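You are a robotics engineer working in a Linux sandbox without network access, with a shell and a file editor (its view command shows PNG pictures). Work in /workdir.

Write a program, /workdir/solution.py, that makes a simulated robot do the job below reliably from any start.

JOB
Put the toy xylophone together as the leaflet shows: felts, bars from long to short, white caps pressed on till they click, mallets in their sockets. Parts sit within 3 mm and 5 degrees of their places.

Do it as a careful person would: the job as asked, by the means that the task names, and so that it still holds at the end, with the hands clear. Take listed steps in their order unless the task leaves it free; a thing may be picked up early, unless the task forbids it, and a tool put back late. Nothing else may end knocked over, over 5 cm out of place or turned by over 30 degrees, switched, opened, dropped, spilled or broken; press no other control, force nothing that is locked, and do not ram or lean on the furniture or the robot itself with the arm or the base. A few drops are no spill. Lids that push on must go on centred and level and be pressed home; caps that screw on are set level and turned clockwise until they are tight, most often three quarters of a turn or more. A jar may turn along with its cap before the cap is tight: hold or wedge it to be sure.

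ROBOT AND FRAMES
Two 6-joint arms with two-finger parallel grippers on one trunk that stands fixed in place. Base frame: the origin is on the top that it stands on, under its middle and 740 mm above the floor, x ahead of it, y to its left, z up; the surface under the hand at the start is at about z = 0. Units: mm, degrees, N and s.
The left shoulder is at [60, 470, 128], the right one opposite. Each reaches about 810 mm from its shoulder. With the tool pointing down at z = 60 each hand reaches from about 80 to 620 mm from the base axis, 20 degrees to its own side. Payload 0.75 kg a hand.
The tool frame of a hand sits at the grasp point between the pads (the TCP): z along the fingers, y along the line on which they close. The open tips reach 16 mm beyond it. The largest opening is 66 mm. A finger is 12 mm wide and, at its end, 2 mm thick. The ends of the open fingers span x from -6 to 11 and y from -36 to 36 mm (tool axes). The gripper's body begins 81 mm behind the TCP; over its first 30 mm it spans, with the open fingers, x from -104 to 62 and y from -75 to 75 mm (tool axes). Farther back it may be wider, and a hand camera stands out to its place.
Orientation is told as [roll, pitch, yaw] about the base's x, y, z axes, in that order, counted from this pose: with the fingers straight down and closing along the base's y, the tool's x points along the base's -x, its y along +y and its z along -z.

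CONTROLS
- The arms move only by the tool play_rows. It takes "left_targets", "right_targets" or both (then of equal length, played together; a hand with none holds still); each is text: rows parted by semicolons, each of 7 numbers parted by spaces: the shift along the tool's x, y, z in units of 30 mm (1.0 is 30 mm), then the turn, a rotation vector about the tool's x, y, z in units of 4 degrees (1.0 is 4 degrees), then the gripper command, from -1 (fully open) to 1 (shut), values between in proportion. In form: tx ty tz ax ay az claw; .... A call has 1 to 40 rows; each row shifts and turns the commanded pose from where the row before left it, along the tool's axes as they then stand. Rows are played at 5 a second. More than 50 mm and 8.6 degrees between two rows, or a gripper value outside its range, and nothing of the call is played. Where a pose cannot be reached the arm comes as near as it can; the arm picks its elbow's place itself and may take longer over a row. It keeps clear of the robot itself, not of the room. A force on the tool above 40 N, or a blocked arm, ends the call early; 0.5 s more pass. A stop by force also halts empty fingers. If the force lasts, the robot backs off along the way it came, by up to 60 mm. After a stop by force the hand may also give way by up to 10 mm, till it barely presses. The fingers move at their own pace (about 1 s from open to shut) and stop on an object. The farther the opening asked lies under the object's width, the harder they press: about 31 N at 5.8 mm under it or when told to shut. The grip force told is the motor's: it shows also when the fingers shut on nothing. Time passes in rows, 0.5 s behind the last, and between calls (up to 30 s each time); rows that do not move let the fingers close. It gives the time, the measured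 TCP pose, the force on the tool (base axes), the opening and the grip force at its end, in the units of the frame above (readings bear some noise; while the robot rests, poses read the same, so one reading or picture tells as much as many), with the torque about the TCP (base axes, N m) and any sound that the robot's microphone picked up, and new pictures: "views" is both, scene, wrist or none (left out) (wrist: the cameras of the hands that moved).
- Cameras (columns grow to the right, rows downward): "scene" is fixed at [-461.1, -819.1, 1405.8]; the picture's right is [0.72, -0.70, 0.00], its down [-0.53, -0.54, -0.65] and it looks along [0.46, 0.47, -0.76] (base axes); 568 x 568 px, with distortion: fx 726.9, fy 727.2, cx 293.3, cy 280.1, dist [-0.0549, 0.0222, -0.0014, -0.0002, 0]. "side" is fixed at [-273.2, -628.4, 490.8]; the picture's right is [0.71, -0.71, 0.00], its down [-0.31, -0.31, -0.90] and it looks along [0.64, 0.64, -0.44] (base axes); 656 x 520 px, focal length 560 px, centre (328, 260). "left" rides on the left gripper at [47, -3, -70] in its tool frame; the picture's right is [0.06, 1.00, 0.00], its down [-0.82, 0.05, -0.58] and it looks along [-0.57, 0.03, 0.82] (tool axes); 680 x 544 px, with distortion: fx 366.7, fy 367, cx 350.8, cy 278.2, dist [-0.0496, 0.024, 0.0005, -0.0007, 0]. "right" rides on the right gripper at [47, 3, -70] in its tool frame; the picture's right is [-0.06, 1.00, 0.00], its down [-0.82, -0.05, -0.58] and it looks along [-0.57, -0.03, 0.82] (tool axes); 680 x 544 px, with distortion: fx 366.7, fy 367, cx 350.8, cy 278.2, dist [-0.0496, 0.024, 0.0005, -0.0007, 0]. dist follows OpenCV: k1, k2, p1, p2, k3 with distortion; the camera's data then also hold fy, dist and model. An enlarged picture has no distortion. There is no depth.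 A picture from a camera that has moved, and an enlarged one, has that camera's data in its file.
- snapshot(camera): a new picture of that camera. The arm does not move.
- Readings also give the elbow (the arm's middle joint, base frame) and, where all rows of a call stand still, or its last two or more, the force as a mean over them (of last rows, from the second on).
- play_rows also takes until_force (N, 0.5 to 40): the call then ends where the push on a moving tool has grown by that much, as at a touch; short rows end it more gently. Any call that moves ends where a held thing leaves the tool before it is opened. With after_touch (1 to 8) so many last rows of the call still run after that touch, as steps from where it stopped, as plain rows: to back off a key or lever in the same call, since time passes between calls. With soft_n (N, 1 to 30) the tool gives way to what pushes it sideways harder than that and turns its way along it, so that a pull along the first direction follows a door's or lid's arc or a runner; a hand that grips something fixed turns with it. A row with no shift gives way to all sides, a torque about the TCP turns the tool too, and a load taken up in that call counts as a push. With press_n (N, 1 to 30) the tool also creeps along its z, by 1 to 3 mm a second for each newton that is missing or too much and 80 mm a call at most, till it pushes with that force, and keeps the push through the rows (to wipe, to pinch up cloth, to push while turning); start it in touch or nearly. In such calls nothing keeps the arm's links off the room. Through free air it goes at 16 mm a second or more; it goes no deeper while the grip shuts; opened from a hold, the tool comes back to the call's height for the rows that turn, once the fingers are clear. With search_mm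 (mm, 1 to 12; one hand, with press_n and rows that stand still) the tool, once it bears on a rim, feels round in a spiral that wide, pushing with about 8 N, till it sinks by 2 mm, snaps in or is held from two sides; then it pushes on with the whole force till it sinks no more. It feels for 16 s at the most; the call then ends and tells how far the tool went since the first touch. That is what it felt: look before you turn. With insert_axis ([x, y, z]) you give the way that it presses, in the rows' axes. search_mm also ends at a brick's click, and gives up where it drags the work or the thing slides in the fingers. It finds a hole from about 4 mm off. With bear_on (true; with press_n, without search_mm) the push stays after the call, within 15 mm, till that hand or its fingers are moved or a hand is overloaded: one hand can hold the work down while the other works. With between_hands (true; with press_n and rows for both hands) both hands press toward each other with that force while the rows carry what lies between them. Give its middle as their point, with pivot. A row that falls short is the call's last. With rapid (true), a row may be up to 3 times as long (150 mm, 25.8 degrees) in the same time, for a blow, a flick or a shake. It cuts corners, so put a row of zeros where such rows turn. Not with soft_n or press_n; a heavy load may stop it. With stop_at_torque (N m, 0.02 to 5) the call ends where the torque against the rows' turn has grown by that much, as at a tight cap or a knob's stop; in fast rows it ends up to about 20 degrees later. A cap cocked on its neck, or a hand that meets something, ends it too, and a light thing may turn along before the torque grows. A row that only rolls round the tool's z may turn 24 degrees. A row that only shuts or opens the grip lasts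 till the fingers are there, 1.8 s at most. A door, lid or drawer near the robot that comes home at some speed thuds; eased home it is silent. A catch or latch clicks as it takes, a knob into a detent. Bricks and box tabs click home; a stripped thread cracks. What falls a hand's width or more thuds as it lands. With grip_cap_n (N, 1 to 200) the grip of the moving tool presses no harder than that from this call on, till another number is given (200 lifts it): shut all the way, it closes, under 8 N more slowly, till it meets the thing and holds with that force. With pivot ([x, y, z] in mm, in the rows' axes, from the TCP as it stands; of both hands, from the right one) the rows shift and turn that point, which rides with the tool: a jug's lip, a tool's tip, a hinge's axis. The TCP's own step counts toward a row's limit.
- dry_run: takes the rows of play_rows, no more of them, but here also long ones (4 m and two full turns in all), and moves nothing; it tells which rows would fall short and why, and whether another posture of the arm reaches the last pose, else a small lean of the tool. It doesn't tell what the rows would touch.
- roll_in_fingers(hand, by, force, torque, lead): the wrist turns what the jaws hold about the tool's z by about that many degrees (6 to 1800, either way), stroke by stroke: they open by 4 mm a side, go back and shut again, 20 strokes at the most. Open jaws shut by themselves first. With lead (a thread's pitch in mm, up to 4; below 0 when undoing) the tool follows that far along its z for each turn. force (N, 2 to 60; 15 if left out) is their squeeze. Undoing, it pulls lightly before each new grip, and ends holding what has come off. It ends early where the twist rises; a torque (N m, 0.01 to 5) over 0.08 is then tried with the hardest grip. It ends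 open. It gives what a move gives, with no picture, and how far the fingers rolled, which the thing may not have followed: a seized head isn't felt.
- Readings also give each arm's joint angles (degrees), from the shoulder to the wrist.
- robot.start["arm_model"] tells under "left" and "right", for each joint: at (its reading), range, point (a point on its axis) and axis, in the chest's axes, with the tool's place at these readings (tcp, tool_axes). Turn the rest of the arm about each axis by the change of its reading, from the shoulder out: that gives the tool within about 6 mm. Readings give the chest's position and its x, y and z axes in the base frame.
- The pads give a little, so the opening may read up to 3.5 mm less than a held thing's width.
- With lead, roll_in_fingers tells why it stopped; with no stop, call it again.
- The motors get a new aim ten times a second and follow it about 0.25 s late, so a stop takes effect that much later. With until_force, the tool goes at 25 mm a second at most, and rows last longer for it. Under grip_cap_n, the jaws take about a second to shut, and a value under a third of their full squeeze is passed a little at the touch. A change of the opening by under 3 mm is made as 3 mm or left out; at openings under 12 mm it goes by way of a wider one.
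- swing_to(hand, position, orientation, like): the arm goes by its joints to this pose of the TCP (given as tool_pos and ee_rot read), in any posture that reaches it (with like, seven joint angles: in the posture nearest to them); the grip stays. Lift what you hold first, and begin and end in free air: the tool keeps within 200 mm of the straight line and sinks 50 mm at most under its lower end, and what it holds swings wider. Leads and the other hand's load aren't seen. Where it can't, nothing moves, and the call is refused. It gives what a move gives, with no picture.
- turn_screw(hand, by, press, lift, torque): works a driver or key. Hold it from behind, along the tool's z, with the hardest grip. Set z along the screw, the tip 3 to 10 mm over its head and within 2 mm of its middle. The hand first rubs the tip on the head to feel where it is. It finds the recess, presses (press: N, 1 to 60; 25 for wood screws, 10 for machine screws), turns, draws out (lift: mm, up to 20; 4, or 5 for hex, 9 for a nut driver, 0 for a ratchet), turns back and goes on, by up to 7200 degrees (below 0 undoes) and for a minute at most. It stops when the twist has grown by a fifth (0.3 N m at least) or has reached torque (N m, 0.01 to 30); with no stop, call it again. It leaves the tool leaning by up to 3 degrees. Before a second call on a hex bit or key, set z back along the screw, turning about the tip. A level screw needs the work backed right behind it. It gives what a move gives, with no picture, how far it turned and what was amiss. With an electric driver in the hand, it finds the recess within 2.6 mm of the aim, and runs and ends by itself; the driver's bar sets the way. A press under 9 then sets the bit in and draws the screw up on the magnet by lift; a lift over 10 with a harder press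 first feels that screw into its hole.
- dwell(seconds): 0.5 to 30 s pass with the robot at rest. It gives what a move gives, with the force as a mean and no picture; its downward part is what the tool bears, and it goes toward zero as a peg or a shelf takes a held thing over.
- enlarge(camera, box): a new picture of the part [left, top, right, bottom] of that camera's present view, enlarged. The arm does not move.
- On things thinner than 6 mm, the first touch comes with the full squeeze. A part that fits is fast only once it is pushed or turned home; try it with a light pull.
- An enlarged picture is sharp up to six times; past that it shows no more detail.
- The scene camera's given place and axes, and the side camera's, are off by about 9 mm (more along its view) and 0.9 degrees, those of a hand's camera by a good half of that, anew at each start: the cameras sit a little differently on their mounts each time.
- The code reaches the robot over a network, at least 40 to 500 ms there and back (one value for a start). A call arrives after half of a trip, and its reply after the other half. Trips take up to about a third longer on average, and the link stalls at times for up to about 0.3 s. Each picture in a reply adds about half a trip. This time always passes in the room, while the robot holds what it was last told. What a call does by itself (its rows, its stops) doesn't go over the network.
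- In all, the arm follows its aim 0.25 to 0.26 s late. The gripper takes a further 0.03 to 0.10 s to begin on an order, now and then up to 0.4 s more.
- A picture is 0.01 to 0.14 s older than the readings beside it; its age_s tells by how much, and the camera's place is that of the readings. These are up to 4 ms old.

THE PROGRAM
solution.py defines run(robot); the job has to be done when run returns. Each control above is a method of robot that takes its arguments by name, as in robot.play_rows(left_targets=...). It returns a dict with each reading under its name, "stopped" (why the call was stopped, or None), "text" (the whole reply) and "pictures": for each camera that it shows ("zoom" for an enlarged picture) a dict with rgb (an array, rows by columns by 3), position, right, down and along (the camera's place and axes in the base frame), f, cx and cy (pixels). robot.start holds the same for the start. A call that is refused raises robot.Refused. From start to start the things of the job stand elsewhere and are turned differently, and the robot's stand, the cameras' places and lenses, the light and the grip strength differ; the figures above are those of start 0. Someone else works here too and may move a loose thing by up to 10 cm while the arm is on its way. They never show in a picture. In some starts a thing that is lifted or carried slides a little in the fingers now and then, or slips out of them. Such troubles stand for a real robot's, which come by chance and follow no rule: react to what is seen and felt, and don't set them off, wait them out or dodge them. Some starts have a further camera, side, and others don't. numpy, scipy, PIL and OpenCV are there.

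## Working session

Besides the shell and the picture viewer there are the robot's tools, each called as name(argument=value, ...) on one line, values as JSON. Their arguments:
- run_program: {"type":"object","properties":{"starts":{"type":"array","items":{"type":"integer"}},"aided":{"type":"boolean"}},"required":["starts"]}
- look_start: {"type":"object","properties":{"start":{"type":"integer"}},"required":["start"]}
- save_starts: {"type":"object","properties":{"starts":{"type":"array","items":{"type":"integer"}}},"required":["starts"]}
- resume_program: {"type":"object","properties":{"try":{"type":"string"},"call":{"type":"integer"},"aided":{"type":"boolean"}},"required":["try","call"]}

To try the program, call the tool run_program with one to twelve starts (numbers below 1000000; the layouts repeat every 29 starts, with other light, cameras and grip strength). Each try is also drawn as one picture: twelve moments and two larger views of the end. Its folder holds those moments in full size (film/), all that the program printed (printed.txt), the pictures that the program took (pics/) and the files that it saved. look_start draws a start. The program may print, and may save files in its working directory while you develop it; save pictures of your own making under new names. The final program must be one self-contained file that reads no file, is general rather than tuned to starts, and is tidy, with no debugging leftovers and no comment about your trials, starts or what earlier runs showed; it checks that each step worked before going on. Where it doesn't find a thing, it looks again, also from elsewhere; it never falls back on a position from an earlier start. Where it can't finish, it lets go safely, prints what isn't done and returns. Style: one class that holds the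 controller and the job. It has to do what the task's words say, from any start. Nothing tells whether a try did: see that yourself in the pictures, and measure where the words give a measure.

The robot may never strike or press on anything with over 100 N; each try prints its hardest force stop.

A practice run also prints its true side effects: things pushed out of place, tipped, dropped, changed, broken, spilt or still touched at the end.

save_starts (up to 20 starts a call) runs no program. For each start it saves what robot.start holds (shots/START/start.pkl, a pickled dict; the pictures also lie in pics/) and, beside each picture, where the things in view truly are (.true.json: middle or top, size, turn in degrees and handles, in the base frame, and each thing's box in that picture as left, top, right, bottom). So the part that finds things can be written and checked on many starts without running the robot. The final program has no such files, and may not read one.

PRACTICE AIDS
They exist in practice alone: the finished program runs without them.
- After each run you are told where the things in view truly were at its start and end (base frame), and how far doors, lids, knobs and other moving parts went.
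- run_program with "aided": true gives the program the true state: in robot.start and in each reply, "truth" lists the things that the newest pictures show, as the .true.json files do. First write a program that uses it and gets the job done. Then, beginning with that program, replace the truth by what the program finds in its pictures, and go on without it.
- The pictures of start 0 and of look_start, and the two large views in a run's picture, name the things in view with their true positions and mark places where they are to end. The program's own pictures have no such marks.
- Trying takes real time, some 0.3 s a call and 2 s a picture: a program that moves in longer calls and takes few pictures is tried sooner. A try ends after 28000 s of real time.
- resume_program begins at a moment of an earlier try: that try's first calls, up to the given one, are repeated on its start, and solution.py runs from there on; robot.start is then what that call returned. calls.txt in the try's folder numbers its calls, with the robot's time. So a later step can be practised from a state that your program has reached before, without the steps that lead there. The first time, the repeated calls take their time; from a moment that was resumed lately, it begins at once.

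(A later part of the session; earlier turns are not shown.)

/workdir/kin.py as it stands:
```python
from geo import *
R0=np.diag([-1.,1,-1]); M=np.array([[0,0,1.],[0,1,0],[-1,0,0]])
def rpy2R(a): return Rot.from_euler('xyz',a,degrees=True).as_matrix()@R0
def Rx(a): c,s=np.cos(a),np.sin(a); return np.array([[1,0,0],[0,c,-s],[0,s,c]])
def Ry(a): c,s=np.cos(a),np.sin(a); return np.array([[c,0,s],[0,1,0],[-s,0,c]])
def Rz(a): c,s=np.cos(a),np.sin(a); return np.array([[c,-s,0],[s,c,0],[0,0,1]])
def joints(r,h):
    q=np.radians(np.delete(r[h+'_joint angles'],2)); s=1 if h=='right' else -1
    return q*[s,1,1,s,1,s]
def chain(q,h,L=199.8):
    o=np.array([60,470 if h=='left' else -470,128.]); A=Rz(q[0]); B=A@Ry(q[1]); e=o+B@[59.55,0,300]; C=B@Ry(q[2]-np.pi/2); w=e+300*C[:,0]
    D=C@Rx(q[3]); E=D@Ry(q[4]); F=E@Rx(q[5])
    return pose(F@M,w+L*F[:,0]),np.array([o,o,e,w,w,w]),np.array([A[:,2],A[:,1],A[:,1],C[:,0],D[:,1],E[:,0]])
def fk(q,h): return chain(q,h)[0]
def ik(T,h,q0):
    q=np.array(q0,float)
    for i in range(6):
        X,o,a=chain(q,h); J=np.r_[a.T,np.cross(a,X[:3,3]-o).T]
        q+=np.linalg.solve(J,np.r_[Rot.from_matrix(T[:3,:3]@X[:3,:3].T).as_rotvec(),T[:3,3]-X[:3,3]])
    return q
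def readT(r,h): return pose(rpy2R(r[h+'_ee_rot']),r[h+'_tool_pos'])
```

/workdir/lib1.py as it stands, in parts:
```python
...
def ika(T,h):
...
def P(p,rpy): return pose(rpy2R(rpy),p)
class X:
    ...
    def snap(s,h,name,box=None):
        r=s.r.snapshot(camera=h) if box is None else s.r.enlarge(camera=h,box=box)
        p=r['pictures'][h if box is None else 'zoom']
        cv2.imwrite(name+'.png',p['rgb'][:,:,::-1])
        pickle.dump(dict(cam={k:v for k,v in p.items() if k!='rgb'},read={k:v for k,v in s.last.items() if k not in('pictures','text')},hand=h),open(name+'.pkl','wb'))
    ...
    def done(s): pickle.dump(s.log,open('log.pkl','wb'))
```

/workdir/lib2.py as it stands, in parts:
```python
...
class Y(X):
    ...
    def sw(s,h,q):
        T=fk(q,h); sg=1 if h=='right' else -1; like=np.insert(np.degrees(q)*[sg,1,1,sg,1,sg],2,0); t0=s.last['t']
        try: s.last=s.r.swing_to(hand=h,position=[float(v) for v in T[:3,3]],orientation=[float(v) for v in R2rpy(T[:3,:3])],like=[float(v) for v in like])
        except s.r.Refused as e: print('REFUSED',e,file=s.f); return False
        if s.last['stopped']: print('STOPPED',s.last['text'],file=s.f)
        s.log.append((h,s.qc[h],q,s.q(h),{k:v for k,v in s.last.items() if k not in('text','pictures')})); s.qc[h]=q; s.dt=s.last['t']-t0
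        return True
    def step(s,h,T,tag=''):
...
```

View /workdir/v/m.png

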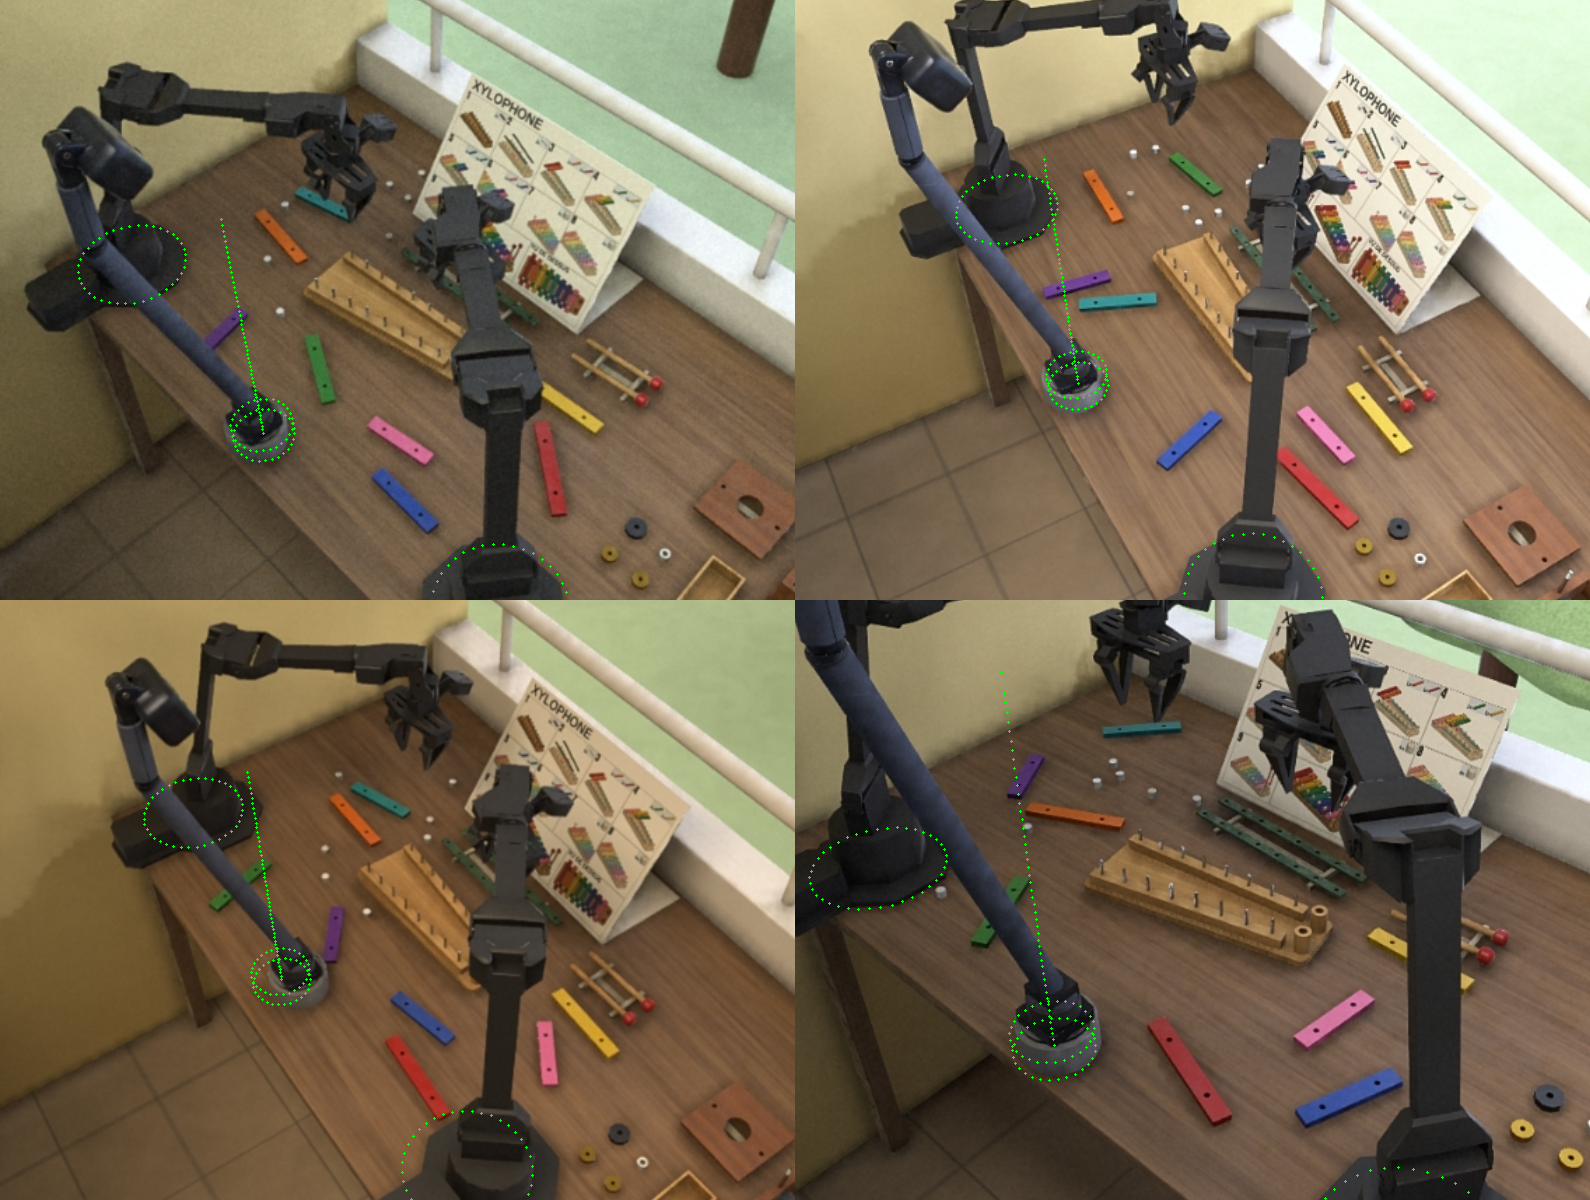

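```bash
cd /workdir
mkdir -p src && cat > src/a_geometry.py <<'E'
"""Puts the toy xylophone together: felts, bars from long to short, caps, mallets.

The hand cameras survey the table and calibrate both arms on the frame. Every part is then
looked at closely, gripped, measured in the hand against the frame, lowered onto its place
and checked there. Lengths are in mm, angles in radians, poses are 4 x 4 matrices.
"""
from itertools import product
from types import SimpleNamespace as Item

import cv2
import numpy as np
from scipy.optimize import least_squares
from scipy.spatial import ConvexHull
from scipy.spatial.transform import Rotation

DEG = np.pi / 180


# ---------------------------------------------------------------- poses

def pose(turn=np.eye(3), place=(0, 0, 0)):
    result = np.eye(4)
    result[:3, :3] = turn
    result[:3, 3] = place
    return result


def rot(x=0.0, y=0.0, z=0.0):
    return cv2.Rodrigues(np.array([x, y, z], float))[0]


def flat(x=0.0, y=0.0, z=0.0, yaw=0.0):
    return pose(rot(z=yaw), (x, y, z))


def inv(at):
    return pose(at[:3, :3].T, -at[:3, :3].T @ at[:3, 3])


def put(at, points):
    return np.asarray(points, float) @ at[:3, :3].T + at[:3, 3]


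def twist(step):
    return pose(rot(*step[:3]), step[3:])


def untwist(at):
    return np.r_[Rotation.from_matrix(at[:3, :3]).as_rotvec(), at[:3, 3]]


def shifted(at, x=0.0, y=0.0, z=0.0):
    return pose(at[:3, :3], at[:3, 3] + (x, y, z))


def heading(at):
    return np.arctan2(at[1, 0], at[0, 0])


def norm(vectors):
    return np.linalg.norm(vectors, axis=-1)


def unit(vectors):
    return vectors / np.maximum(norm(vectors), 1e-12)[..., None]


# ---------------------------------------------------------------- shapes

def solid(points):
    """The faces [normal, offset] of the points' convex hull; inside, all of them give < 0."""
    return np.unique(ConvexHull(points).equations.round(6) + 0.0, axis=0)


def placed(at, faces):
    normals = faces[:, :3] @ at[:3, :3].T
    return np.c_[normals, faces[:, 3] - normals @ at[:3, 3]]


def corners(*ranges):
    return np.array(list(product(*ranges)), float)


def circle(radius, z, centre=(0, 0), count=32):
    angles = np.arange(count) * 2 * np.pi / count
    return np.c_[centre + radius * np.c_[np.cos(angles), np.sin(angles)], np.full(count, z)]


def rim(points, weight=1.0):
    """A closed line of sharp edges, as a shape."""
    edges = np.c_[points, np.roll(points, -1, 0), np.full(len(points), weight)]
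    return Item(edges=edges, rounds=[], solids=[])


def joined(*shapes):
    """A shape has sharp edges [from, to, weight], round bodies and convex solids."""
    return Item(edges=np.concatenate([shape.edges for shape in shapes]),
                rounds=[body for shape in shapes for body in shape.rounds],
                solids=[body for shape in shapes for body in shape.solids])


def moved(at, shape, weight=1.0):
    edges = shape.edges
    return Item(edges=np.c_[put(at, edges[:, :3]), put(at, edges[:, 3:6]), edges[:, 6] * weight],
                rounds=[(put(at, points), own * weight) for points, own in shape.rounds],
                solids=[placed(at, faces) for faces in shape.solids])


def prism(outline, bottom, top, weight=1.0):
    low, high = (np.c_[outline, np.full(len(outline), z)] for z in (bottom, top))
    shape = joined(rim(high, weight), rim(low, weight / 2))
    shape.solids = [solid(np.r_[low, high])]
    return shape


def block(length, width, height, weight=1.0):
    outline = np.array([(-1, -1), (1, -1), (1, 1), (-1, 1)]) * (length / 2, width / 2)
    return prism(outline, -height / 2, height / 2, weight)


def lathe(profile, centre=(0, 0)):
    """A convex body turned about z from its profile of (z, radius)."""
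    fine = np.concatenate([circle(radius, z, centre) for z, radius in profile])
    waist = max(radius for _, radius in profile)
    core = [circle(min(waist, radius * 1.15), z, centre, 8) for z, radius in (profile[0], profile[-1])]
    return Item(edges=np.zeros((0, 7)), rounds=[(fine, 1.0)], solids=[solid(np.concatenate(core))])


def pierced(length, width, height, holes, radius):
    rims = [rim(circle(radius, height / 2, (x, 0)), 2.0) for x in holes]
    return joined(block(length, width, height), *rims)
E
cat > e12.py <<'E'
def run(robot):
    x=Y(robot,dict(left=[0]*6,right=[0]*6))
    for h,s in(('right',1),('left',-1)): x.sw(h,ika(P([290,-300*s,330],[0,0,0]),h))
    for h,s in(('right',1),('left',-1)):
        q=x.qc[h].copy()
        for k,yaw in enumerate((-100,-50,0,50,100,150,200)):
            q[5]=q[0]-np.radians(yaw*s); x.sw(h,q.copy()); x.snap(h,f'{h}{k}')
    print(list(robot.snapshot(camera='left').keys()))
    x.f.close(); x.done()
E
(cat geo.py; grep -v '^from geo' kin.py; cat lib1.py lib2.py e12.py) > solution.py
```

```text
(no output)
```

run_program(starts=[0,1,2,3,5,8,12,14,16,20,24,26])

```text
start 0: the program ran to its end; ended at 38 s after 33 calls; force stops 0; side effects: none; picture: runs/016_start0/film.png
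truly, at the start (base frame, mm): xylophone frame middle [334.0, 22.0, 28.0], turned -83.0 degrees; felt strip middle [456.0, -10.0, 13.0], turned -90.0 degrees; felt strip middle [504.0, -10.0, 13.0], turned -90.0 degrees; red xylophone bar middle [301.0, -369.0, 5.0], turned 51.0 degrees; orange xylophone bar middle [313.0, 328.0, 5.0], turned 82.0 degrees; yellow xylophone bar middle [409.0, -302.0, 5.0], turned -87.0 degrees; green xylophone bar middle [163.0, 35.0, 5.0], turned 62.0 degrees; teal xylophone bar middle [434.0, 335.0, 5.0], turned -77.0 degrees; blue xylophone bar middle [93.0, -251.0, 5.0], turned -92.0 degrees; purple xylophone bar middle [86.0, 216.0, 5.0], turned 12.0 degrees; pink xylophone bar middle [162.0, -167.0, 5.0], turned 98.0 degrees; wooden mallet middle [500.0, -326.0, 15.0], turned -175.0 degrees; wooden mallet middle [544.0, -322.0, 15.0], turned 5.0 degrees; pin cap middle [563.0, 234.0, 7.0], turned -103.0 degrees; pin cap middle [256.0, 295.0, 7.0], turned -41.0 degrees; pin cap middle [193.0, 179.0, 7.0], turned 136.0 degrees
truly, at the end (base frame, mm): xylophone frame middle [334.0, 22.0, 28.0], turned -83.0 degrees; felt strip middle [456.0, -10.0, 13.0], turned -90.0 degrees; felt strip middle [504.0, -10.0, 13.0], turned -90.0 degrees; red xylophone bar middle [301.0, -369.0, 5.0], turned 51.0 degrees; orange xylophone bar middle [313.0, 328.0, 5.0], turned 82.0 degrees; yellow xylophone bar middle [409.0, -302.0, 5.0], turned -87.0 degrees; green xylophone bar middle [163.0, 35.0, 5.0], turned 62.0 degrees; teal xylophone bar middle [434.0, 335.0, 5.0], turned -77.0 degrees; blue xylophone bar middle [93.0, -251.0, 5.0], turned -92.0 degrees; purple xylophone bar middle [86.0, 216.0, 5.0], turned 12.0 degrees; pink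 xylophone bar middle [162.0, -167.0, 5.0], turned 98.0 degrees; wooden mallet middle [500.0, -326.0, 15.0], turned -175.0 degrees; wooden mallet middle [544.0, -322.0, 15.0], turned 5.0 degrees; pin cap middle [563.0, 234.0, 7.0], turned -103.0 degrees; pin cap middle [256.0, 295.0, 7.0], turned -41.0 degrees; pin cap middle [193.0, 179.0, 7.0], turned 136.0 degrees
['stopped', 'text', 'taken', 'pictures']

start 1: the program ran to its end; ended at 28 s after 33 calls; force stops 0; side effects: none; picture: runs/016_start1/film.png
truly, at the start (base frame, mm): xylophone frame middle [343.0, 26.0, 28.0], turned -94.0 degrees; felt strip middle [459.0, 27.0, 13.0], turned -89.0 degrees; felt strip middle [507.0, 27.0, 13.0], turned -89.0 degrees; red xylophone bar middle [631.0, -299.0, 5.0], turned -47.0 degrees; orange xylophone bar middle [589.0, 480.0, 5.0], turned -117.0 degrees; yellow xylophone bar middle [159.0, -27.0, 5.0], turned -98.0 degrees; green xylophone bar middle [224.0, 313.0, 5.0], turned 160.0 degrees; teal xylophone bar middle [314.0, 483.0, 5.0], turned -39.0 degrees; blue xylophone bar middle [106.0, -258.0, 5.0], turned -119.0 degrees; purple xylophone bar middle [165.0, 112.0, 5.0], turned -172.0 degrees; pink xylophone bar middle [300.0, -326.0, 5.0], turned 86.0 degrees; wooden mallet middle [468.0, -241.0, 15.0], turned 180.0 degrees; wooden mallet middle [512.0, -241.0, 15.0], turned 0.0 degrees; pin cap middle [400.0, 480.0, 7.0], turned -128.0 degrees; pin cap middle [446.0, 202.0, 7.0], turned 172.0 degrees; pin cap middle [223.0, 187.0, 7.0], turned -65.0 degrees
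truly, at the end (base frame, mm): xylophone frame middle [343.0, 26.0, 28.0], turned -94.0 degrees; felt strip middle [459.0, 27.0, 13.0], turned -89.0 degrees; felt strip middle [507.0, 27.0, 13.0], turned -89.0 degrees; red xylophone bar middle [631.0, -299.0, 5.0], turned -47.0 degrees; orange xylophone bar middle [589.0, 480.0, 5.0], turned -117.0 degrees; yellow xylophone bar middle [159.0, -27.0, 5.0], turned -98.0 degrees; green xylophone bar middle [224.0, 313.0, 5.0], turned 160.0 degrees; teal xylophone bar middle [314.0, 483.0, 5.0], turned -39.0 degrees; blue xylophone bar middle [106.0, -258.0, 5.0], turned -119.0 degrees; purple xylophone bar middle [165.0, 112.0, 5.0], turned -172.0 degrees; pink xylophone bar middle [300.0, -326.0, 5.0], turned 86.0 degrees; wooden mallet middle [468.0, -241.0, 15.0], turned 180.0 degrees; wooden mallet middle [512.0, -241.0, 15.0], turned 0.0 degrees; pin cap middle [400.0, 480.0, 7.0], turned -128.0 degrees; pin cap middle [446.0, 202.0, 7.0], turned 172.0 degrees; pin cap middle [223.0, 187.0, 7.0], turned -65.0 degrees
['stopped', 'text', 'taken', 'pictures']

start 2: the program ran to its end; ended at 37 s after 33 calls; force stops 0; side effects: none; picture: runs/016_start2/film.png
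truly, at the start (base frame, mm): xylophone frame middle [278.0, -22.0, 28.0], turned -88.0 degrees; felt strip middle [394.0, 26.0, 13.0], turned -85.0 degrees; felt strip middle [442.0, 31.0, 13.0], turned -85.0 degrees; red xylophone bar middle [276.0, -334.0, 5.0], turned -121.0 degrees; orange xylophone bar middle [285.0, 269.0, 5.0], turned 104.0 degrees; yellow xylophone bar middle [360.0, -353.0, 5.0], turned -88.0 degrees; green xylophone bar middle [49.0, 194.0, 5.0], turned -150.0 degrees; teal xylophone bar middle [382.0, 296.0, 5.0], turned -81.0 degrees; blue xylophone bar middle [109.0, 51.0, 5.0], turned -115.0 degrees; purple xylophone bar middle [100.0, 331.0, 5.0], turned 41.0 degrees; pink xylophone bar middle [130.0, -193.0, 5.0], turned 54.0 degrees; wooden mallet middle [412.0, -250.0, 15.0], turned 178.0 degrees; wooden mallet middle [457.0, -252.0, 15.0], turned -2.0 degrees; pin cap middle [303.0, 441.0, 7.0], turned 59.0 degrees; pin cap middle [222.0, 296.0, 7.0], turned 66.0 degrees; pin cap middle [200.0, 236.0, 7.0], turned -71.0 degrees
truly, at the end (base frame, mm): xylophone frame middle [278.0, -22.0, 28.0], turned -88.0 degrees; felt strip middle [394.0, 26.0, 13.0], turned -85.0 degrees; felt strip middle [442.0, 31.0, 13.0], turned -85.0 degrees; red xylophone bar middle [276.0, -334.0, 5.0], turned -121.0 degrees; orange xylophone bar middle [285.0, 269.0, 5.0], turned 104.0 degrees; yellow xylophone bar middle [360.0, -353.0, 5.0], turned -88.0 degrees; green xylophone bar middle [49.0, 194.0, 5.0], turned -150.0 degrees; teal xylophone bar middle [382.0, 296.0, 5.0], turned -81.0 degrees; blue xylophone bar middle [109.0, 51.0, 5.0], turned -115.0 degrees; purple xylophone bar middle [100.0, 331.0, 5.0], turned 41.0 degrees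; pink xylophone bar middle [130.0, -193.0, 5.0], turned 54.0 degrees; wooden mallet middle [412.0, -250.0, 15.0], turned 178.0 degrees; wooden mallet middle [457.0, -252.0, 15.0], turned -2.0 degrees; pin cap middle [303.0, 441.0, 7.0], turned 59.0 degrees; pin cap middle [222.0, 296.0, 7.0], turned 66.0 degrees; pin cap middle [200.0, 236.0, 7.0], turned -71.0 degrees
['stopped', 'text', 'taken', 'pictures']

start 3: the program ran to its end; ended at 27 s after 33 calls; force stops 0; side effects: none; picture: runs/016_start3/film.png
truly, at the start (base frame, mm): xylophone frame middle [319.0, 23.0, 28.0], turned -89.0 degrees; felt strip middle [428.0, 64.0, 13.0], turned -89.0 degrees; felt strip middle [476.0, 66.0, 13.0], turned -89.0 degrees; red xylophone bar middle [313.0, -275.0, 5.0], turned -68.0 degrees; orange xylophone bar middle [366.0, 315.0, 5.0], turned -81.0 degrees; yellow xylophone bar middle [408.0, -266.0, 5.0], turned -93.0 degrees; green xylophone bar middle [512.0, 443.0, 5.0], turned 171.0 degrees; teal xylophone bar middle [221.0, 402.0, 5.0], turned 48.0 degrees; blue xylophone bar middle [176.0, -239.0, 5.0], turned 69.0 degrees; purple xylophone bar middle [174.0, -71.0, 5.0], turned -140.0 degrees; pink xylophone bar middle [436.0, -390.0, 5.0], turned -177.0 degrees; wooden mallet middle [468.0, -241.0, 15.0], turned 180.0 degrees; wooden mallet middle [512.0, -241.0, 15.0], turned 0.0 degrees; pin cap middle [512.0, 330.0, 7.0], turned 109.0 degrees; pin cap middle [302.0, 419.0, 7.0], turned -78.0 degrees; pin cap middle [83.0, 282.0, 7.0], turned 54.0 degrees
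truly, at the end (base frame, mm): xylophone frame middle [319.0, 23.0, 28.0], turned -89.0 degrees; felt strip middle [428.0, 64.0, 13.0], turned -89.0 degrees; felt strip middle [476.0, 66.0, 13.0], turned -89.0 degrees; red xylophone bar middle [313.0, -275.0, 5.0], turned -68.0 degrees; orange xylophone bar middle [366.0, 315.0, 5.0], turned -81.0 degrees; yellow xylophone bar middle [408.0, -266.0, 5.0], turned -93.0 degrees; green xylophone bar middle [512.0, 443.0, 5.0], turned 171.0 degrees; teal xylophone bar middle [221.0, 402.0, 5.0], turned 48.0 degrees; blue xylophone bar middle [176.0, -239.0, 5.0], turned 69.0 degrees; purple xylophone bar middle [174.0, -71.0, 5.0], turned -140.0 degrees; pink xylophone bar middle [436.0, -390.0, 5.0], turned -177.0 degrees; wooden mallet middle [468.0, -241.0, 15.0], turned 180.0 degrees; wooden mallet middle [512.0, -241.0, 15.0], turned 0.0 degrees; pin cap middle [512.0, 330.0, 7.0], turned 109.0 degrees; pin cap middle [302.0, 419.0, 7.0], turned -78.0 degrees; pin cap middle [83.0, 282.0, 7.0], turned 54.0 degrees
['stopped', 'text', 'taken', 'pictures']

start 5: the program ran to its end; ended at 31 s after 33 calls; force stops 0; side effects: none; picture: runs/016_start5/film.png
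truly, at the start (base frame, mm): xylophone frame middle [312.0, 30.0, 28.0], turned -92.0 degrees; felt strip middle [421.0, 50.0, 13.0], turned -92.0 degrees; felt strip middle [469.0, 48.0, 13.0], turned -92.0 degrees; red xylophone bar middle [246.0, -359.0, 5.0], turned -81.0 degrees; orange xylophone bar middle [250.0, 406.0, 5.0], turned -94.0 degrees; yellow xylophone bar middle [409.0, -301.0, 5.0], turned -90.0 degrees; green xylophone bar middle [442.0, 373.0, 5.0], turned -81.0 degrees; teal xylophone bar middle [150.0, 137.0, 5.0], turned -23.0 degrees; blue xylophone bar middle [119.0, -186.0, 5.0], turned -161.0 degrees; purple xylophone bar middle [104.0, 213.0, 5.0], turned -8.0 degrees; pink xylophone bar middle [314.0, -286.0, 5.0], turned -85.0 degrees; wooden mallet middle [461.0, -243.0, 15.0], turned 179.0 degrees; wooden mallet middle [506.0, -244.0, 15.0], turned -1.0 degrees; pin cap middle [426.0, 251.0, 7.0], turned 173.0 degrees; pin cap middle [376.0, 243.0, 7.0], turned 133.0 degrees; pin cap middle [569.0, 323.0, 7.0], turned 97.0 degrees
truly, at the end (base frame, mm): xylophone frame middle [312.0, 30.0, 28.0], turned -92.0 degrees; felt strip middle [421.0, 50.0, 13.0], turned -92.0 degrees; felt strip middle [469.0, 48.0, 13.0], turned -92.0 degrees; red xylophone bar middle [246.0, -359.0, 5.0], turned -81.0 degrees; orange xylophone bar middle [250.0, 406.0, 5.0], turned -94.0 degrees; yellow xylophone bar middle [409.0, -301.0, 5.0], turned -90.0 degrees; green xylophone bar middle [442.0, 373.0, 5.0], turned -81.0 degrees; teal xylophone bar middle [150.0, 137.0, 5.0], turned -23.0 degrees; blue xylophone bar middle [119.0, -186.0, 5.0], turned -161.0 degrees; purple xylophone bar middle [104.0, 213.0, 5.0], turned -8.0 degrees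; pink xylophone bar middle [314.0, -286.0, 5.0], turned -85.0 degrees; wooden mallet middle [461.0, -243.0, 15.0], turned 179.0 degrees; wooden mallet middle [506.0, -244.0, 15.0], turned -1.0 degrees; pin cap middle [426.0, 251.0, 7.0], turned 173.0 degrees; pin cap middle [376.0, 243.0, 7.0], turned 133.0 degrees; pin cap middle [569.0, 323.0, 7.0], turned 97.0 degrees
['stopped', 'text', 'taken', 'pictures']

start 8: the program ran to its end; ended at 28 s after 33 calls; force stops 0; side effects: none; picture: runs/016_start8/film.png
truly, at the start (base frame, mm): xylophone frame middle [340.0, 121.0, 28.0], turned 93.0 degrees; felt strip middle [455.0, 156.0, 13.0], turned -92.0 degrees; felt strip middle [503.0, 154.0, 13.0], turned -92.0 degrees; red xylophone bar middle [227.0, -150.0, 5.0], turned -157.0 degrees; orange xylophone bar middle [239.0, 377.0, 5.0], turned -8.0 degrees; yellow xylophone bar middle [633.0, -191.0, 5.0], turned 172.0 degrees; green xylophone bar middle [108.0, 181.0, 5.0], turned -127.0 degrees; teal xylophone bar middle [543.0, 473.0, 5.0], turned 92.0 degrees; blue xylophone bar middle [93.0, 27.0, 5.0], turned -97.0 degrees; purple xylophone bar middle [394.0, 533.0, 5.0], turned -68.0 degrees; pink xylophone bar middle [373.0, -207.0, 5.0], turned -80.0 degrees; wooden mallet middle [454.0, -118.0, 15.0], turned -173.0 degrees; wooden mallet middle [498.0, -113.0, 15.0], turned 7.0 degrees; pin cap middle [243.0, 509.0, 7.0], turned -11.0 degrees; pin cap middle [530.0, 617.0, 7.0], turned 53.0 degrees; pin cap middle [397.0, 400.0, 7.0], turned 165.0 degrees
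truly, at the end (base frame, mm): xylophone frame middle [340.0, 121.0, 28.0], turned 93.0 degrees; felt strip middle [455.0, 156.0, 13.0], turned -92.0 degrees; felt strip middle [503.0, 154.0, 13.0], turned -92.0 degrees; red xylophone bar middle [227.0, -150.0, 5.0], turned -157.0 degrees; orange xylophone bar middle [239.0, 377.0, 5.0], turned -8.0 degrees; yellow xylophone bar middle [633.0, -191.0, 5.0], turned 172.0 degrees; green xylophone bar middle [108.0, 181.0, 5.0], turned -127.0 degrees; teal xylophone bar middle [543.0, 473.0, 5.0], turned 92.0 degrees; blue xylophone bar middle [93.0, 27.0, 5.0], turned -97.0 degrees; purple xylophone bar middle [394.0, 533.0, 5.0], turned -68.0 degrees; pink xylophone bar middle [373.0, -207.0, 5.0], turned -80.0 degrees; wooden mallet middle [454.0, -118.0, 15.0], turned -173.0 degrees; wooden mallet middle [498.0, -113.0, 15.0], turned 7.0 degrees; pin cap middle [243.0, 509.0, 7.0], turned -11.0 degrees; pin cap middle [530.0, 617.0, 7.0], turned 53.0 degrees; pin cap middle [397.0, 400.0, 7.0], turned 165.0 degrees
['stopped', 'text', 'taken', 'pictures']

start 12: the program ran to its end; ended at 31 s after 33 calls; force stops 0; side effects: none; picture: runs/016_start12/film.png
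truly, at the start (base frame, mm): xylophone frame middle [312.0, 40.0, 28.0], turned -79.0 degrees; felt strip middle [455.0, 51.0, 13.0], turned -93.0 degrees; felt strip middle [503.0, 48.0, 13.0], turned -93.0 degrees; red xylophone bar middle [72.0, -145.0, 5.0], turned 70.0 degrees; orange xylophone bar middle [329.0, 339.0, 5.0], turned -65.0 degrees; yellow xylophone bar middle [412.0, -245.0, 5.0], turned -91.0 degrees; green xylophone bar middle [108.0, 245.0, 5.0], turned 27.0 degrees; teal xylophone bar middle [591.0, 453.0, 5.0], turned 140.0 degrees; blue xylophone bar middle [165.0, -311.0, 5.0], turned -21.0 degrees; purple xylophone bar middle [355.0, 489.0, 5.0], turned -148.0 degrees; pink xylophone bar middle [250.0, -226.0, 5.0], turned -7.0 degrees; wooden mallet middle [462.0, -244.0, 15.0], turned -176.0 degrees; wooden mallet middle [507.0, -241.0, 15.0], turned 4.0 degrees; pin cap middle [74.0, 341.0, 7.0], turned -147.0 degrees; pin cap middle [642.0, 274.0, 7.0], turned -63.0 degrees; pin cap middle [459.0, 371.0, 7.0], turned 55.0 degrees
truly, at the end (base frame, mm): xylophone frame middle [312.0, 40.0, 28.0], turned -79.0 degrees; felt strip middle [455.0, 51.0, 13.0], turned -93.0 degrees; felt strip middle [503.0, 48.0, 13.0], turned -93.0 degrees; red xylophone bar middle [72.0, -145.0, 5.0], turned 70.0 degrees; orange xylophone bar middle [329.0, 339.0, 5.0], turned -65.0 degrees; yellow xylophone bar middle [412.0, -245.0, 5.0], turned -91.0 degrees; green xylophone bar middle [108.0, 245.0, 5.0], turned 27.0 degrees; teal xylophone bar middle [591.0, 453.0, 5.0], turned 140.0 degrees; blue xylophone bar middle [165.0, -311.0, 5.0], turned -21.0 degrees; purple xylophone bar middle [355.0, 489.0, 5.0], turned -148.0 degrees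; pink xylophone bar middle [250.0, -226.0, 5.0], turned -7.0 degrees; wooden mallet middle [462.0, -244.0, 15.0], turned -176.0 degrees; wooden mallet middle [507.0, -241.0, 15.0], turned 4.0 degrees; pin cap middle [74.0, 341.0, 7.0], turned -147.0 degrees; pin cap middle [459.0, 371.0, 7.0], turned 55.0 degrees; pin cap middle [457.0, 294.0, 7.0], turned -97.0 degrees
['stopped', 'text', 'taken', 'pictures']

start 14: the program ran to its end; ended at 34 s after 33 calls; force stops 0; side effects: none; picture: runs/016_start14/film.png
truly, at the start (base frame, mm): xylophone frame middle [280.0, -12.0, 28.0], turned -90.0 degrees; felt strip middle [412.0, 10.0, 13.0], turned -87.0 degrees; felt strip middle [459.0, 12.0, 13.0], turned -87.0 degrees; red xylophone bar middle [269.0, -355.0, 5.0], turned -93.0 degrees; orange xylophone bar middle [319.0, 287.0, 5.0], turned -82.0 degrees; yellow xylophone bar middle [172.0, -337.0, 5.0], turned -88.0 degrees; green xylophone bar middle [27.0, 328.0, 5.0], turned 22.0 degrees; teal xylophone bar middle [278.0, 452.0, 5.0], turned -15.0 degrees; blue xylophone bar middle [52.0, -146.0, 5.0], turned -12.0 degrees; purple xylophone bar middle [166.0, 24.0, 5.0], turned -98.0 degrees; pink xylophone bar middle [332.0, -409.0, 5.0], turned -72.0 degrees; wooden mallet middle [420.0, -291.0, 15.0], turned -177.0 degrees; wooden mallet middle [465.0, -288.0, 15.0], turned 3.0 degrees; pin cap middle [457.0, 321.0, 7.0], turned -101.0 degrees; pin cap middle [391.0, 381.0, 7.0], turned -75.0 degrees; pin cap middle [257.0, 316.0, 7.0], turned 24.0 degrees
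truly, at the end (base frame, mm): xylophone frame middle [280.0, -12.0, 28.0], turned -90.0 degrees; felt strip middle [412.0, 10.0, 13.0], turned -87.0 degrees; felt strip middle [459.0, 12.0, 13.0], turned -87.0 degrees; red xylophone bar middle [269.0, -355.0, 5.0], turned -93.0 degrees; orange xylophone bar middle [319.0, 287.0, 5.0], turned -82.0 degrees; yellow xylophone bar middle [172.0, -337.0, 5.0], turned -88.0 degrees; green xylophone bar middle [27.0, 328.0, 5.0], turned 22.0 degrees; teal xylophone bar middle [278.0, 452.0, 5.0], turned -15.0 degrees; blue xylophone bar middle [52.0, -146.0, 5.0], turned -12.0 degrees; purple xylophone bar middle [166.0, 24.0, 5.0], turned -98.0 degrees; pink xylophone bar middle [332.0, -409.0, 5.0], turned -72.0 degrees; wooden mallet middle [420.0, -291.0, 15.0], turned -177.0 degrees; wooden mallet middle [465.0, -288.0, 15.0], turned 3.0 degrees; pin cap middle [457.0, 321.0, 7.0], turned -101.0 degrees; pin cap middle [391.0, 381.0, 7.0], turned -75.0 degrees; pin cap middle [257.0, 316.0, 7.0], turned 24.0 degrees
['stopped', 'text', 'taken', 'pictures']

start 16: the program ran to its end; ended at 27 s after 33 calls; force stops 0; side effects: none; picture: runs/016_start16/film.png
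truly, at the start (base frame, mm): xylophone frame middle [330.0, 138.0, 28.0], turned -90.0 degrees; felt strip middle [456.0, 140.0, 13.0], turned -90.0 degrees; felt strip middle [504.0, 140.0, 13.0], turned -90.0 degrees; red xylophone bar middle [118.0, 72.0, 5.0], turned 177.0 degrees; orange xylophone bar middle [381.0, 419.0, 5.0], turned -88.0 degrees; yellow xylophone bar middle [406.0, -145.0, 5.0], turned -91.0 degrees; green xylophone bar middle [210.0, 494.0, 5.0], turned -45.0 degrees; teal xylophone bar middle [399.0, 602.0, 5.0], turned -81.0 degrees; blue xylophone bar middle [102.0, -93.0, 5.0], turned -24.0 degrees; purple xylophone bar middle [122.0, 175.0, 5.0], turned -6.0 degrees; pink xylophone bar middle [284.0, -137.0, 5.0], turned -99.0 degrees; wooden mallet middle [467.0, -154.0, 15.0], turned 175.0 degrees; wooden mallet middle [511.0, -158.0, 15.0], turned -5.0 degrees; pin cap middle [559.0, 397.0, 7.0], turned 75.0 degrees; pin cap middle [436.0, 363.0, 7.0], turned -46.0 degrees; pin cap middle [426.0, 311.0, 7.0], turned -3.0 degrees
truly, at the end (base frame, mm): xylophone frame middle [330.0, 138.0, 28.0], turned -90.0 degrees; felt strip middle [456.0, 140.0, 13.0], turned -90.0 degrees; felt strip middle [504.0, 140.0, 13.0], turned -90.0 degrees; red xylophone bar middle [118.0, 72.0, 5.0], turned 177.0 degrees; orange xylophone bar middle [381.0, 419.0, 5.0], turned -88.0 degrees; yellow xylophone bar middle [406.0, -145.0, 5.0], turned -91.0 degrees; green xylophone bar middle [210.0, 494.0, 5.0], turned -45.0 degrees; teal xylophone bar middle [399.0, 602.0, 5.0], turned -81.0 degrees; blue xylophone bar middle [102.0, -93.0, 5.0], turned -24.0 degrees; purple xylophone bar middle [122.0, 175.0, 5.0], turned -6.0 degrees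; pink xylophone bar middle [284.0, -137.0, 5.0], turned -99.0 degrees; wooden mallet middle [467.0, -154.0, 15.0], turned 175.0 degrees; wooden mallet middle [511.0, -158.0, 15.0], turned -5.0 degrees; pin cap middle [559.0, 397.0, 7.0], turned 75.0 degrees; pin cap middle [436.0, 363.0, 7.0], turned -46.0 degrees; pin cap middle [426.0, 311.0, 7.0], turned -3.0 degrees
['stopped', 'text', 'taken', 'pictures']

start 20: the program ran to its end; ended at 41 s after 33 calls; force stops 0; side effects: none; picture: runs/016_start20/film.png
truly, at the start (base frame, mm): xylophone frame middle [259.0, 24.0, 28.0], turned -90.0 degrees; felt strip middle [370.0, 58.0, 13.0], turned -88.0 degrees; felt strip middle [418.0, 59.0, 13.0], turned -88.0 degrees; red xylophone bar middle [305.0, -284.0, 5.0], turned -80.0 degrees; orange xylophone bar middle [312.0, 410.0, 5.0], turned 86.0 degrees; yellow xylophone bar middle [363.0, -310.0, 5.0], turned -89.0 degrees; green xylophone bar middle [106.0, 198.0, 5.0], turned -88.0 degrees; teal xylophone bar middle [372.0, 236.0, 5.0], turned 178.0 degrees; blue xylophone bar middle [198.0, -368.0, 5.0], turned 131.0 degrees; purple xylophone bar middle [251.0, 331.0, 5.0], turned -84.0 degrees; pink xylophone bar middle [48.0, -193.0, 5.0], turned 125.0 degrees; wooden mallet middle [418.0, -333.0, 15.0], turned 177.0 degrees; wooden mallet middle [462.0, -335.0, 15.0], turned -3.0 degrees; pin cap middle [466.0, 176.0, 7.0], turned -84.0 degrees; pin cap middle [202.0, 393.0, 7.0], turned -121.0 degrees; pin cap middle [446.0, 420.0, 7.0], turned -20.0 degrees
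truly, at the end (base frame, mm): xylophone frame middle [259.0, 24.0, 28.0], turned -90.0 degrees; felt strip middle [370.0, 58.0, 13.0], turned -88.0 degrees; felt strip middle [418.0, 59.0, 13.0], turned -88.0 degrees; red xylophone bar middle [305.0, -284.0, 5.0], turned -80.0 degrees; orange xylophone bar middle [312.0, 410.0, 5.0], turned 86.0 degrees; yellow xylophone bar middle [363.0, -310.0, 5.0], turned -89.0 degrees; green xylophone bar middle [106.0, 198.0, 5.0], turned -88.0 degrees; teal xylophone bar middle [372.0, 236.0, 5.0], turned 178.0 degrees; blue xylophone bar middle [198.0, -368.0, 5.0], turned 131.0 degrees; purple xylophone bar middle [251.0, 331.0, 5.0], turned -84.0 degrees; pink xylophone bar middle [48.0, -193.0, 5.0], turned 125.0 degrees; wooden mallet middle [418.0, -333.0, 15.0], turned 177.0 degrees; wooden mallet middle [462.0, -335.0, 15.0], turned -3.0 degrees; pin cap middle [466.0, 176.0, 7.0], turned -84.0 degrees; pin cap middle [202.0, 393.0, 7.0], turned -121.0 degrees; pin cap middle [446.0, 420.0, 7.0], turned -20.0 degrees
['stopped', 'text', 'taken', 'pictures']

start 24: the program ran to its end; ended at 36 s after 33 calls; force stops 0; side effects: none; picture: runs/016_start24/film.png
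truly, at the start (base frame, mm): xylophone frame middle [281.0, -18.0, 28.0], turned -99.0 degrees; felt strip middle [418.0, -25.0, 13.0], turned -89.0 degrees; felt strip middle [466.0, -24.0, 13.0], turned -89.0 degrees; red xylophone bar middle [258.0, -337.0, 5.0], turned 85.0 degrees; orange xylophone bar middle [316.0, 321.0, 5.0], turned -91.0 degrees; yellow xylophone bar middle [335.0, -310.0, 5.0], turned -67.0 degrees; green xylophone bar middle [221.0, 276.0, 5.0], turned 126.0 degrees; teal xylophone bar middle [373.0, 309.0, 5.0], turned -86.0 degrees; blue xylophone bar middle [49.0, -126.0, 5.0], turned -131.0 degrees; purple xylophone bar middle [47.0, 199.0, 5.0], turned 142.0 degrees; pink xylophone bar middle [493.0, -435.0, 5.0], turned 23.0 degrees; wooden mallet middle [418.0, -291.0, 15.0], turned 180.0 degrees; wooden mallet middle [462.0, -291.0, 15.0], turned 0.0 degrees; pin cap middle [364.0, 426.0, 7.0], turned -66.0 degrees; pin cap middle [519.0, 263.0, 7.0], turned -170.0 degrees; pin cap middle [437.0, 316.0, 7.0], turned -143.0 degrees
truly, at the end (base frame, mm): xylophone frame middle [281.0, -18.0, 28.0], turned -99.0 degrees; felt strip middle [418.0, -25.0, 13.0], turned -89.0 degrees; felt strip middle [466.0, -24.0, 13.0], turned -89.0 degrees; red xylophone bar middle [258.0, -337.0, 5.0], turned 85.0 degrees; orange xylophone bar middle [316.0, 321.0, 5.0], turned -91.0 degrees; yellow xylophone bar middle [335.0, -310.0, 5.0], turned -67.0 degrees; green xylophone bar middle [221.0, 276.0, 5.0], turned 126.0 degrees; teal xylophone bar middle [373.0, 309.0, 5.0], turned -86.0 degrees; blue xylophone bar middle [49.0, -126.0, 5.0], turned -131.0 degrees; purple xylophone bar middle [47.0, 199.0, 5.0], turned 142.0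 degrees; pink xylophone bar middle [493.0, -435.0, 5.0], turned 23.0 degrees; wooden mallet middle [418.0, -291.0, 15.0], turned 180.0 degrees; wooden mallet middle [462.0, -291.0, 15.0], turned 0.0 degrees; pin cap middle [525.0, 357.0, 7.0], turned 123.0 degrees; pin cap middle [364.0, 426.0, 7.0], turned -66.0 degrees; pin cap middle [519.0, 263.0, 7.0], turned -170.0 degrees
['stopped', 'text', 'taken', 'pictures']

start 26: the program ran to its end; ended at 30 s after 33 calls; force stops 0; side effects: none; picture: runs/016_start26/film.png
truly, at the start (base frame, mm): xylophone frame middle [278.0, 54.0, 28.0], turned 84.0 degrees; felt strip middle [458.0, 22.0, 13.0], turned -93.0 degrees; felt strip middle [506.0, 20.0, 13.0], turned -93.0 degrees; red xylophone bar middle [104.0, -183.0, 5.0], turned -172.0 degrees; orange xylophone bar middle [350.0, 344.0, 5.0], turned -90.0 degrees; yellow xylophone bar middle [365.0, -274.0, 5.0], turned -66.0 degrees; green xylophone bar middle [173.0, 311.0, 5.0], turned -5.0 degrees; teal xylophone bar middle [420.0, 381.0, 5.0], turned 98.0 degrees; blue xylophone bar middle [204.0, -371.0, 5.0], turned 142.0 degrees; purple xylophone bar middle [275.0, 326.0, 5.0], turned -91.0 degrees; pink xylophone bar middle [413.0, -440.0, 5.0], turned 151.0 degrees; wooden mallet middle [466.0, -240.0, 15.0], turned -178.0 degrees; wooden mallet middle [511.0, -238.0, 15.0], turned 2.0 degrees; pin cap middle [475.0, 309.0, 7.0], turned 58.0 degrees; pin cap middle [476.0, 521.0, 7.0], turned 158.0 degrees; pin cap middle [532.0, 333.0, 7.0], turned -61.0 degrees
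truly, at the end (base frame, mm): xylophone frame middle [278.0, 54.0, 28.0], turned 84.0 degrees; felt strip middle [458.0, 22.0, 13.0], turned -93.0 degrees; felt strip middle [506.0, 20.0, 13.0], turned -93.0 degrees; red xylophone bar middle [104.0, -183.0, 5.0], turned -172.0 degrees; orange xylophone bar middle [350.0, 344.0, 5.0], turned -90.0 degrees; yellow xylophone bar middle [365.0, -274.0, 5.0], turned -66.0 degrees; green xylophone bar middle [173.0, 311.0, 5.0], turned -5.0 degrees; teal xylophone bar middle [420.0, 381.0, 5.0], turned 98.0 degrees; blue xylophone bar middle [204.0, -371.0, 5.0], turned 142.0 degrees; purple xylophone bar middle [275.0, 326.0, 5.0], turned -91.0 degrees; pink xylophone bar middle [413.0, -440.0, 5.0], turned 151.0 degrees; wooden mallet middle [466.0, -240.0, 15.0], turned -178.0 degrees; wooden mallet middle [511.0, -238.0, 15.0], turned 2.0 degrees; pin cap middle [475.0, 309.0, 7.0], turned 58.0 degrees; pin cap middle [476.0, 521.0, 7.0], turned 158.0 degrees; pin cap middle [532.0, 333.0, 7.0], turned -61.0 degrees
['stopped', 'text', 'taken', 'pictures']
```

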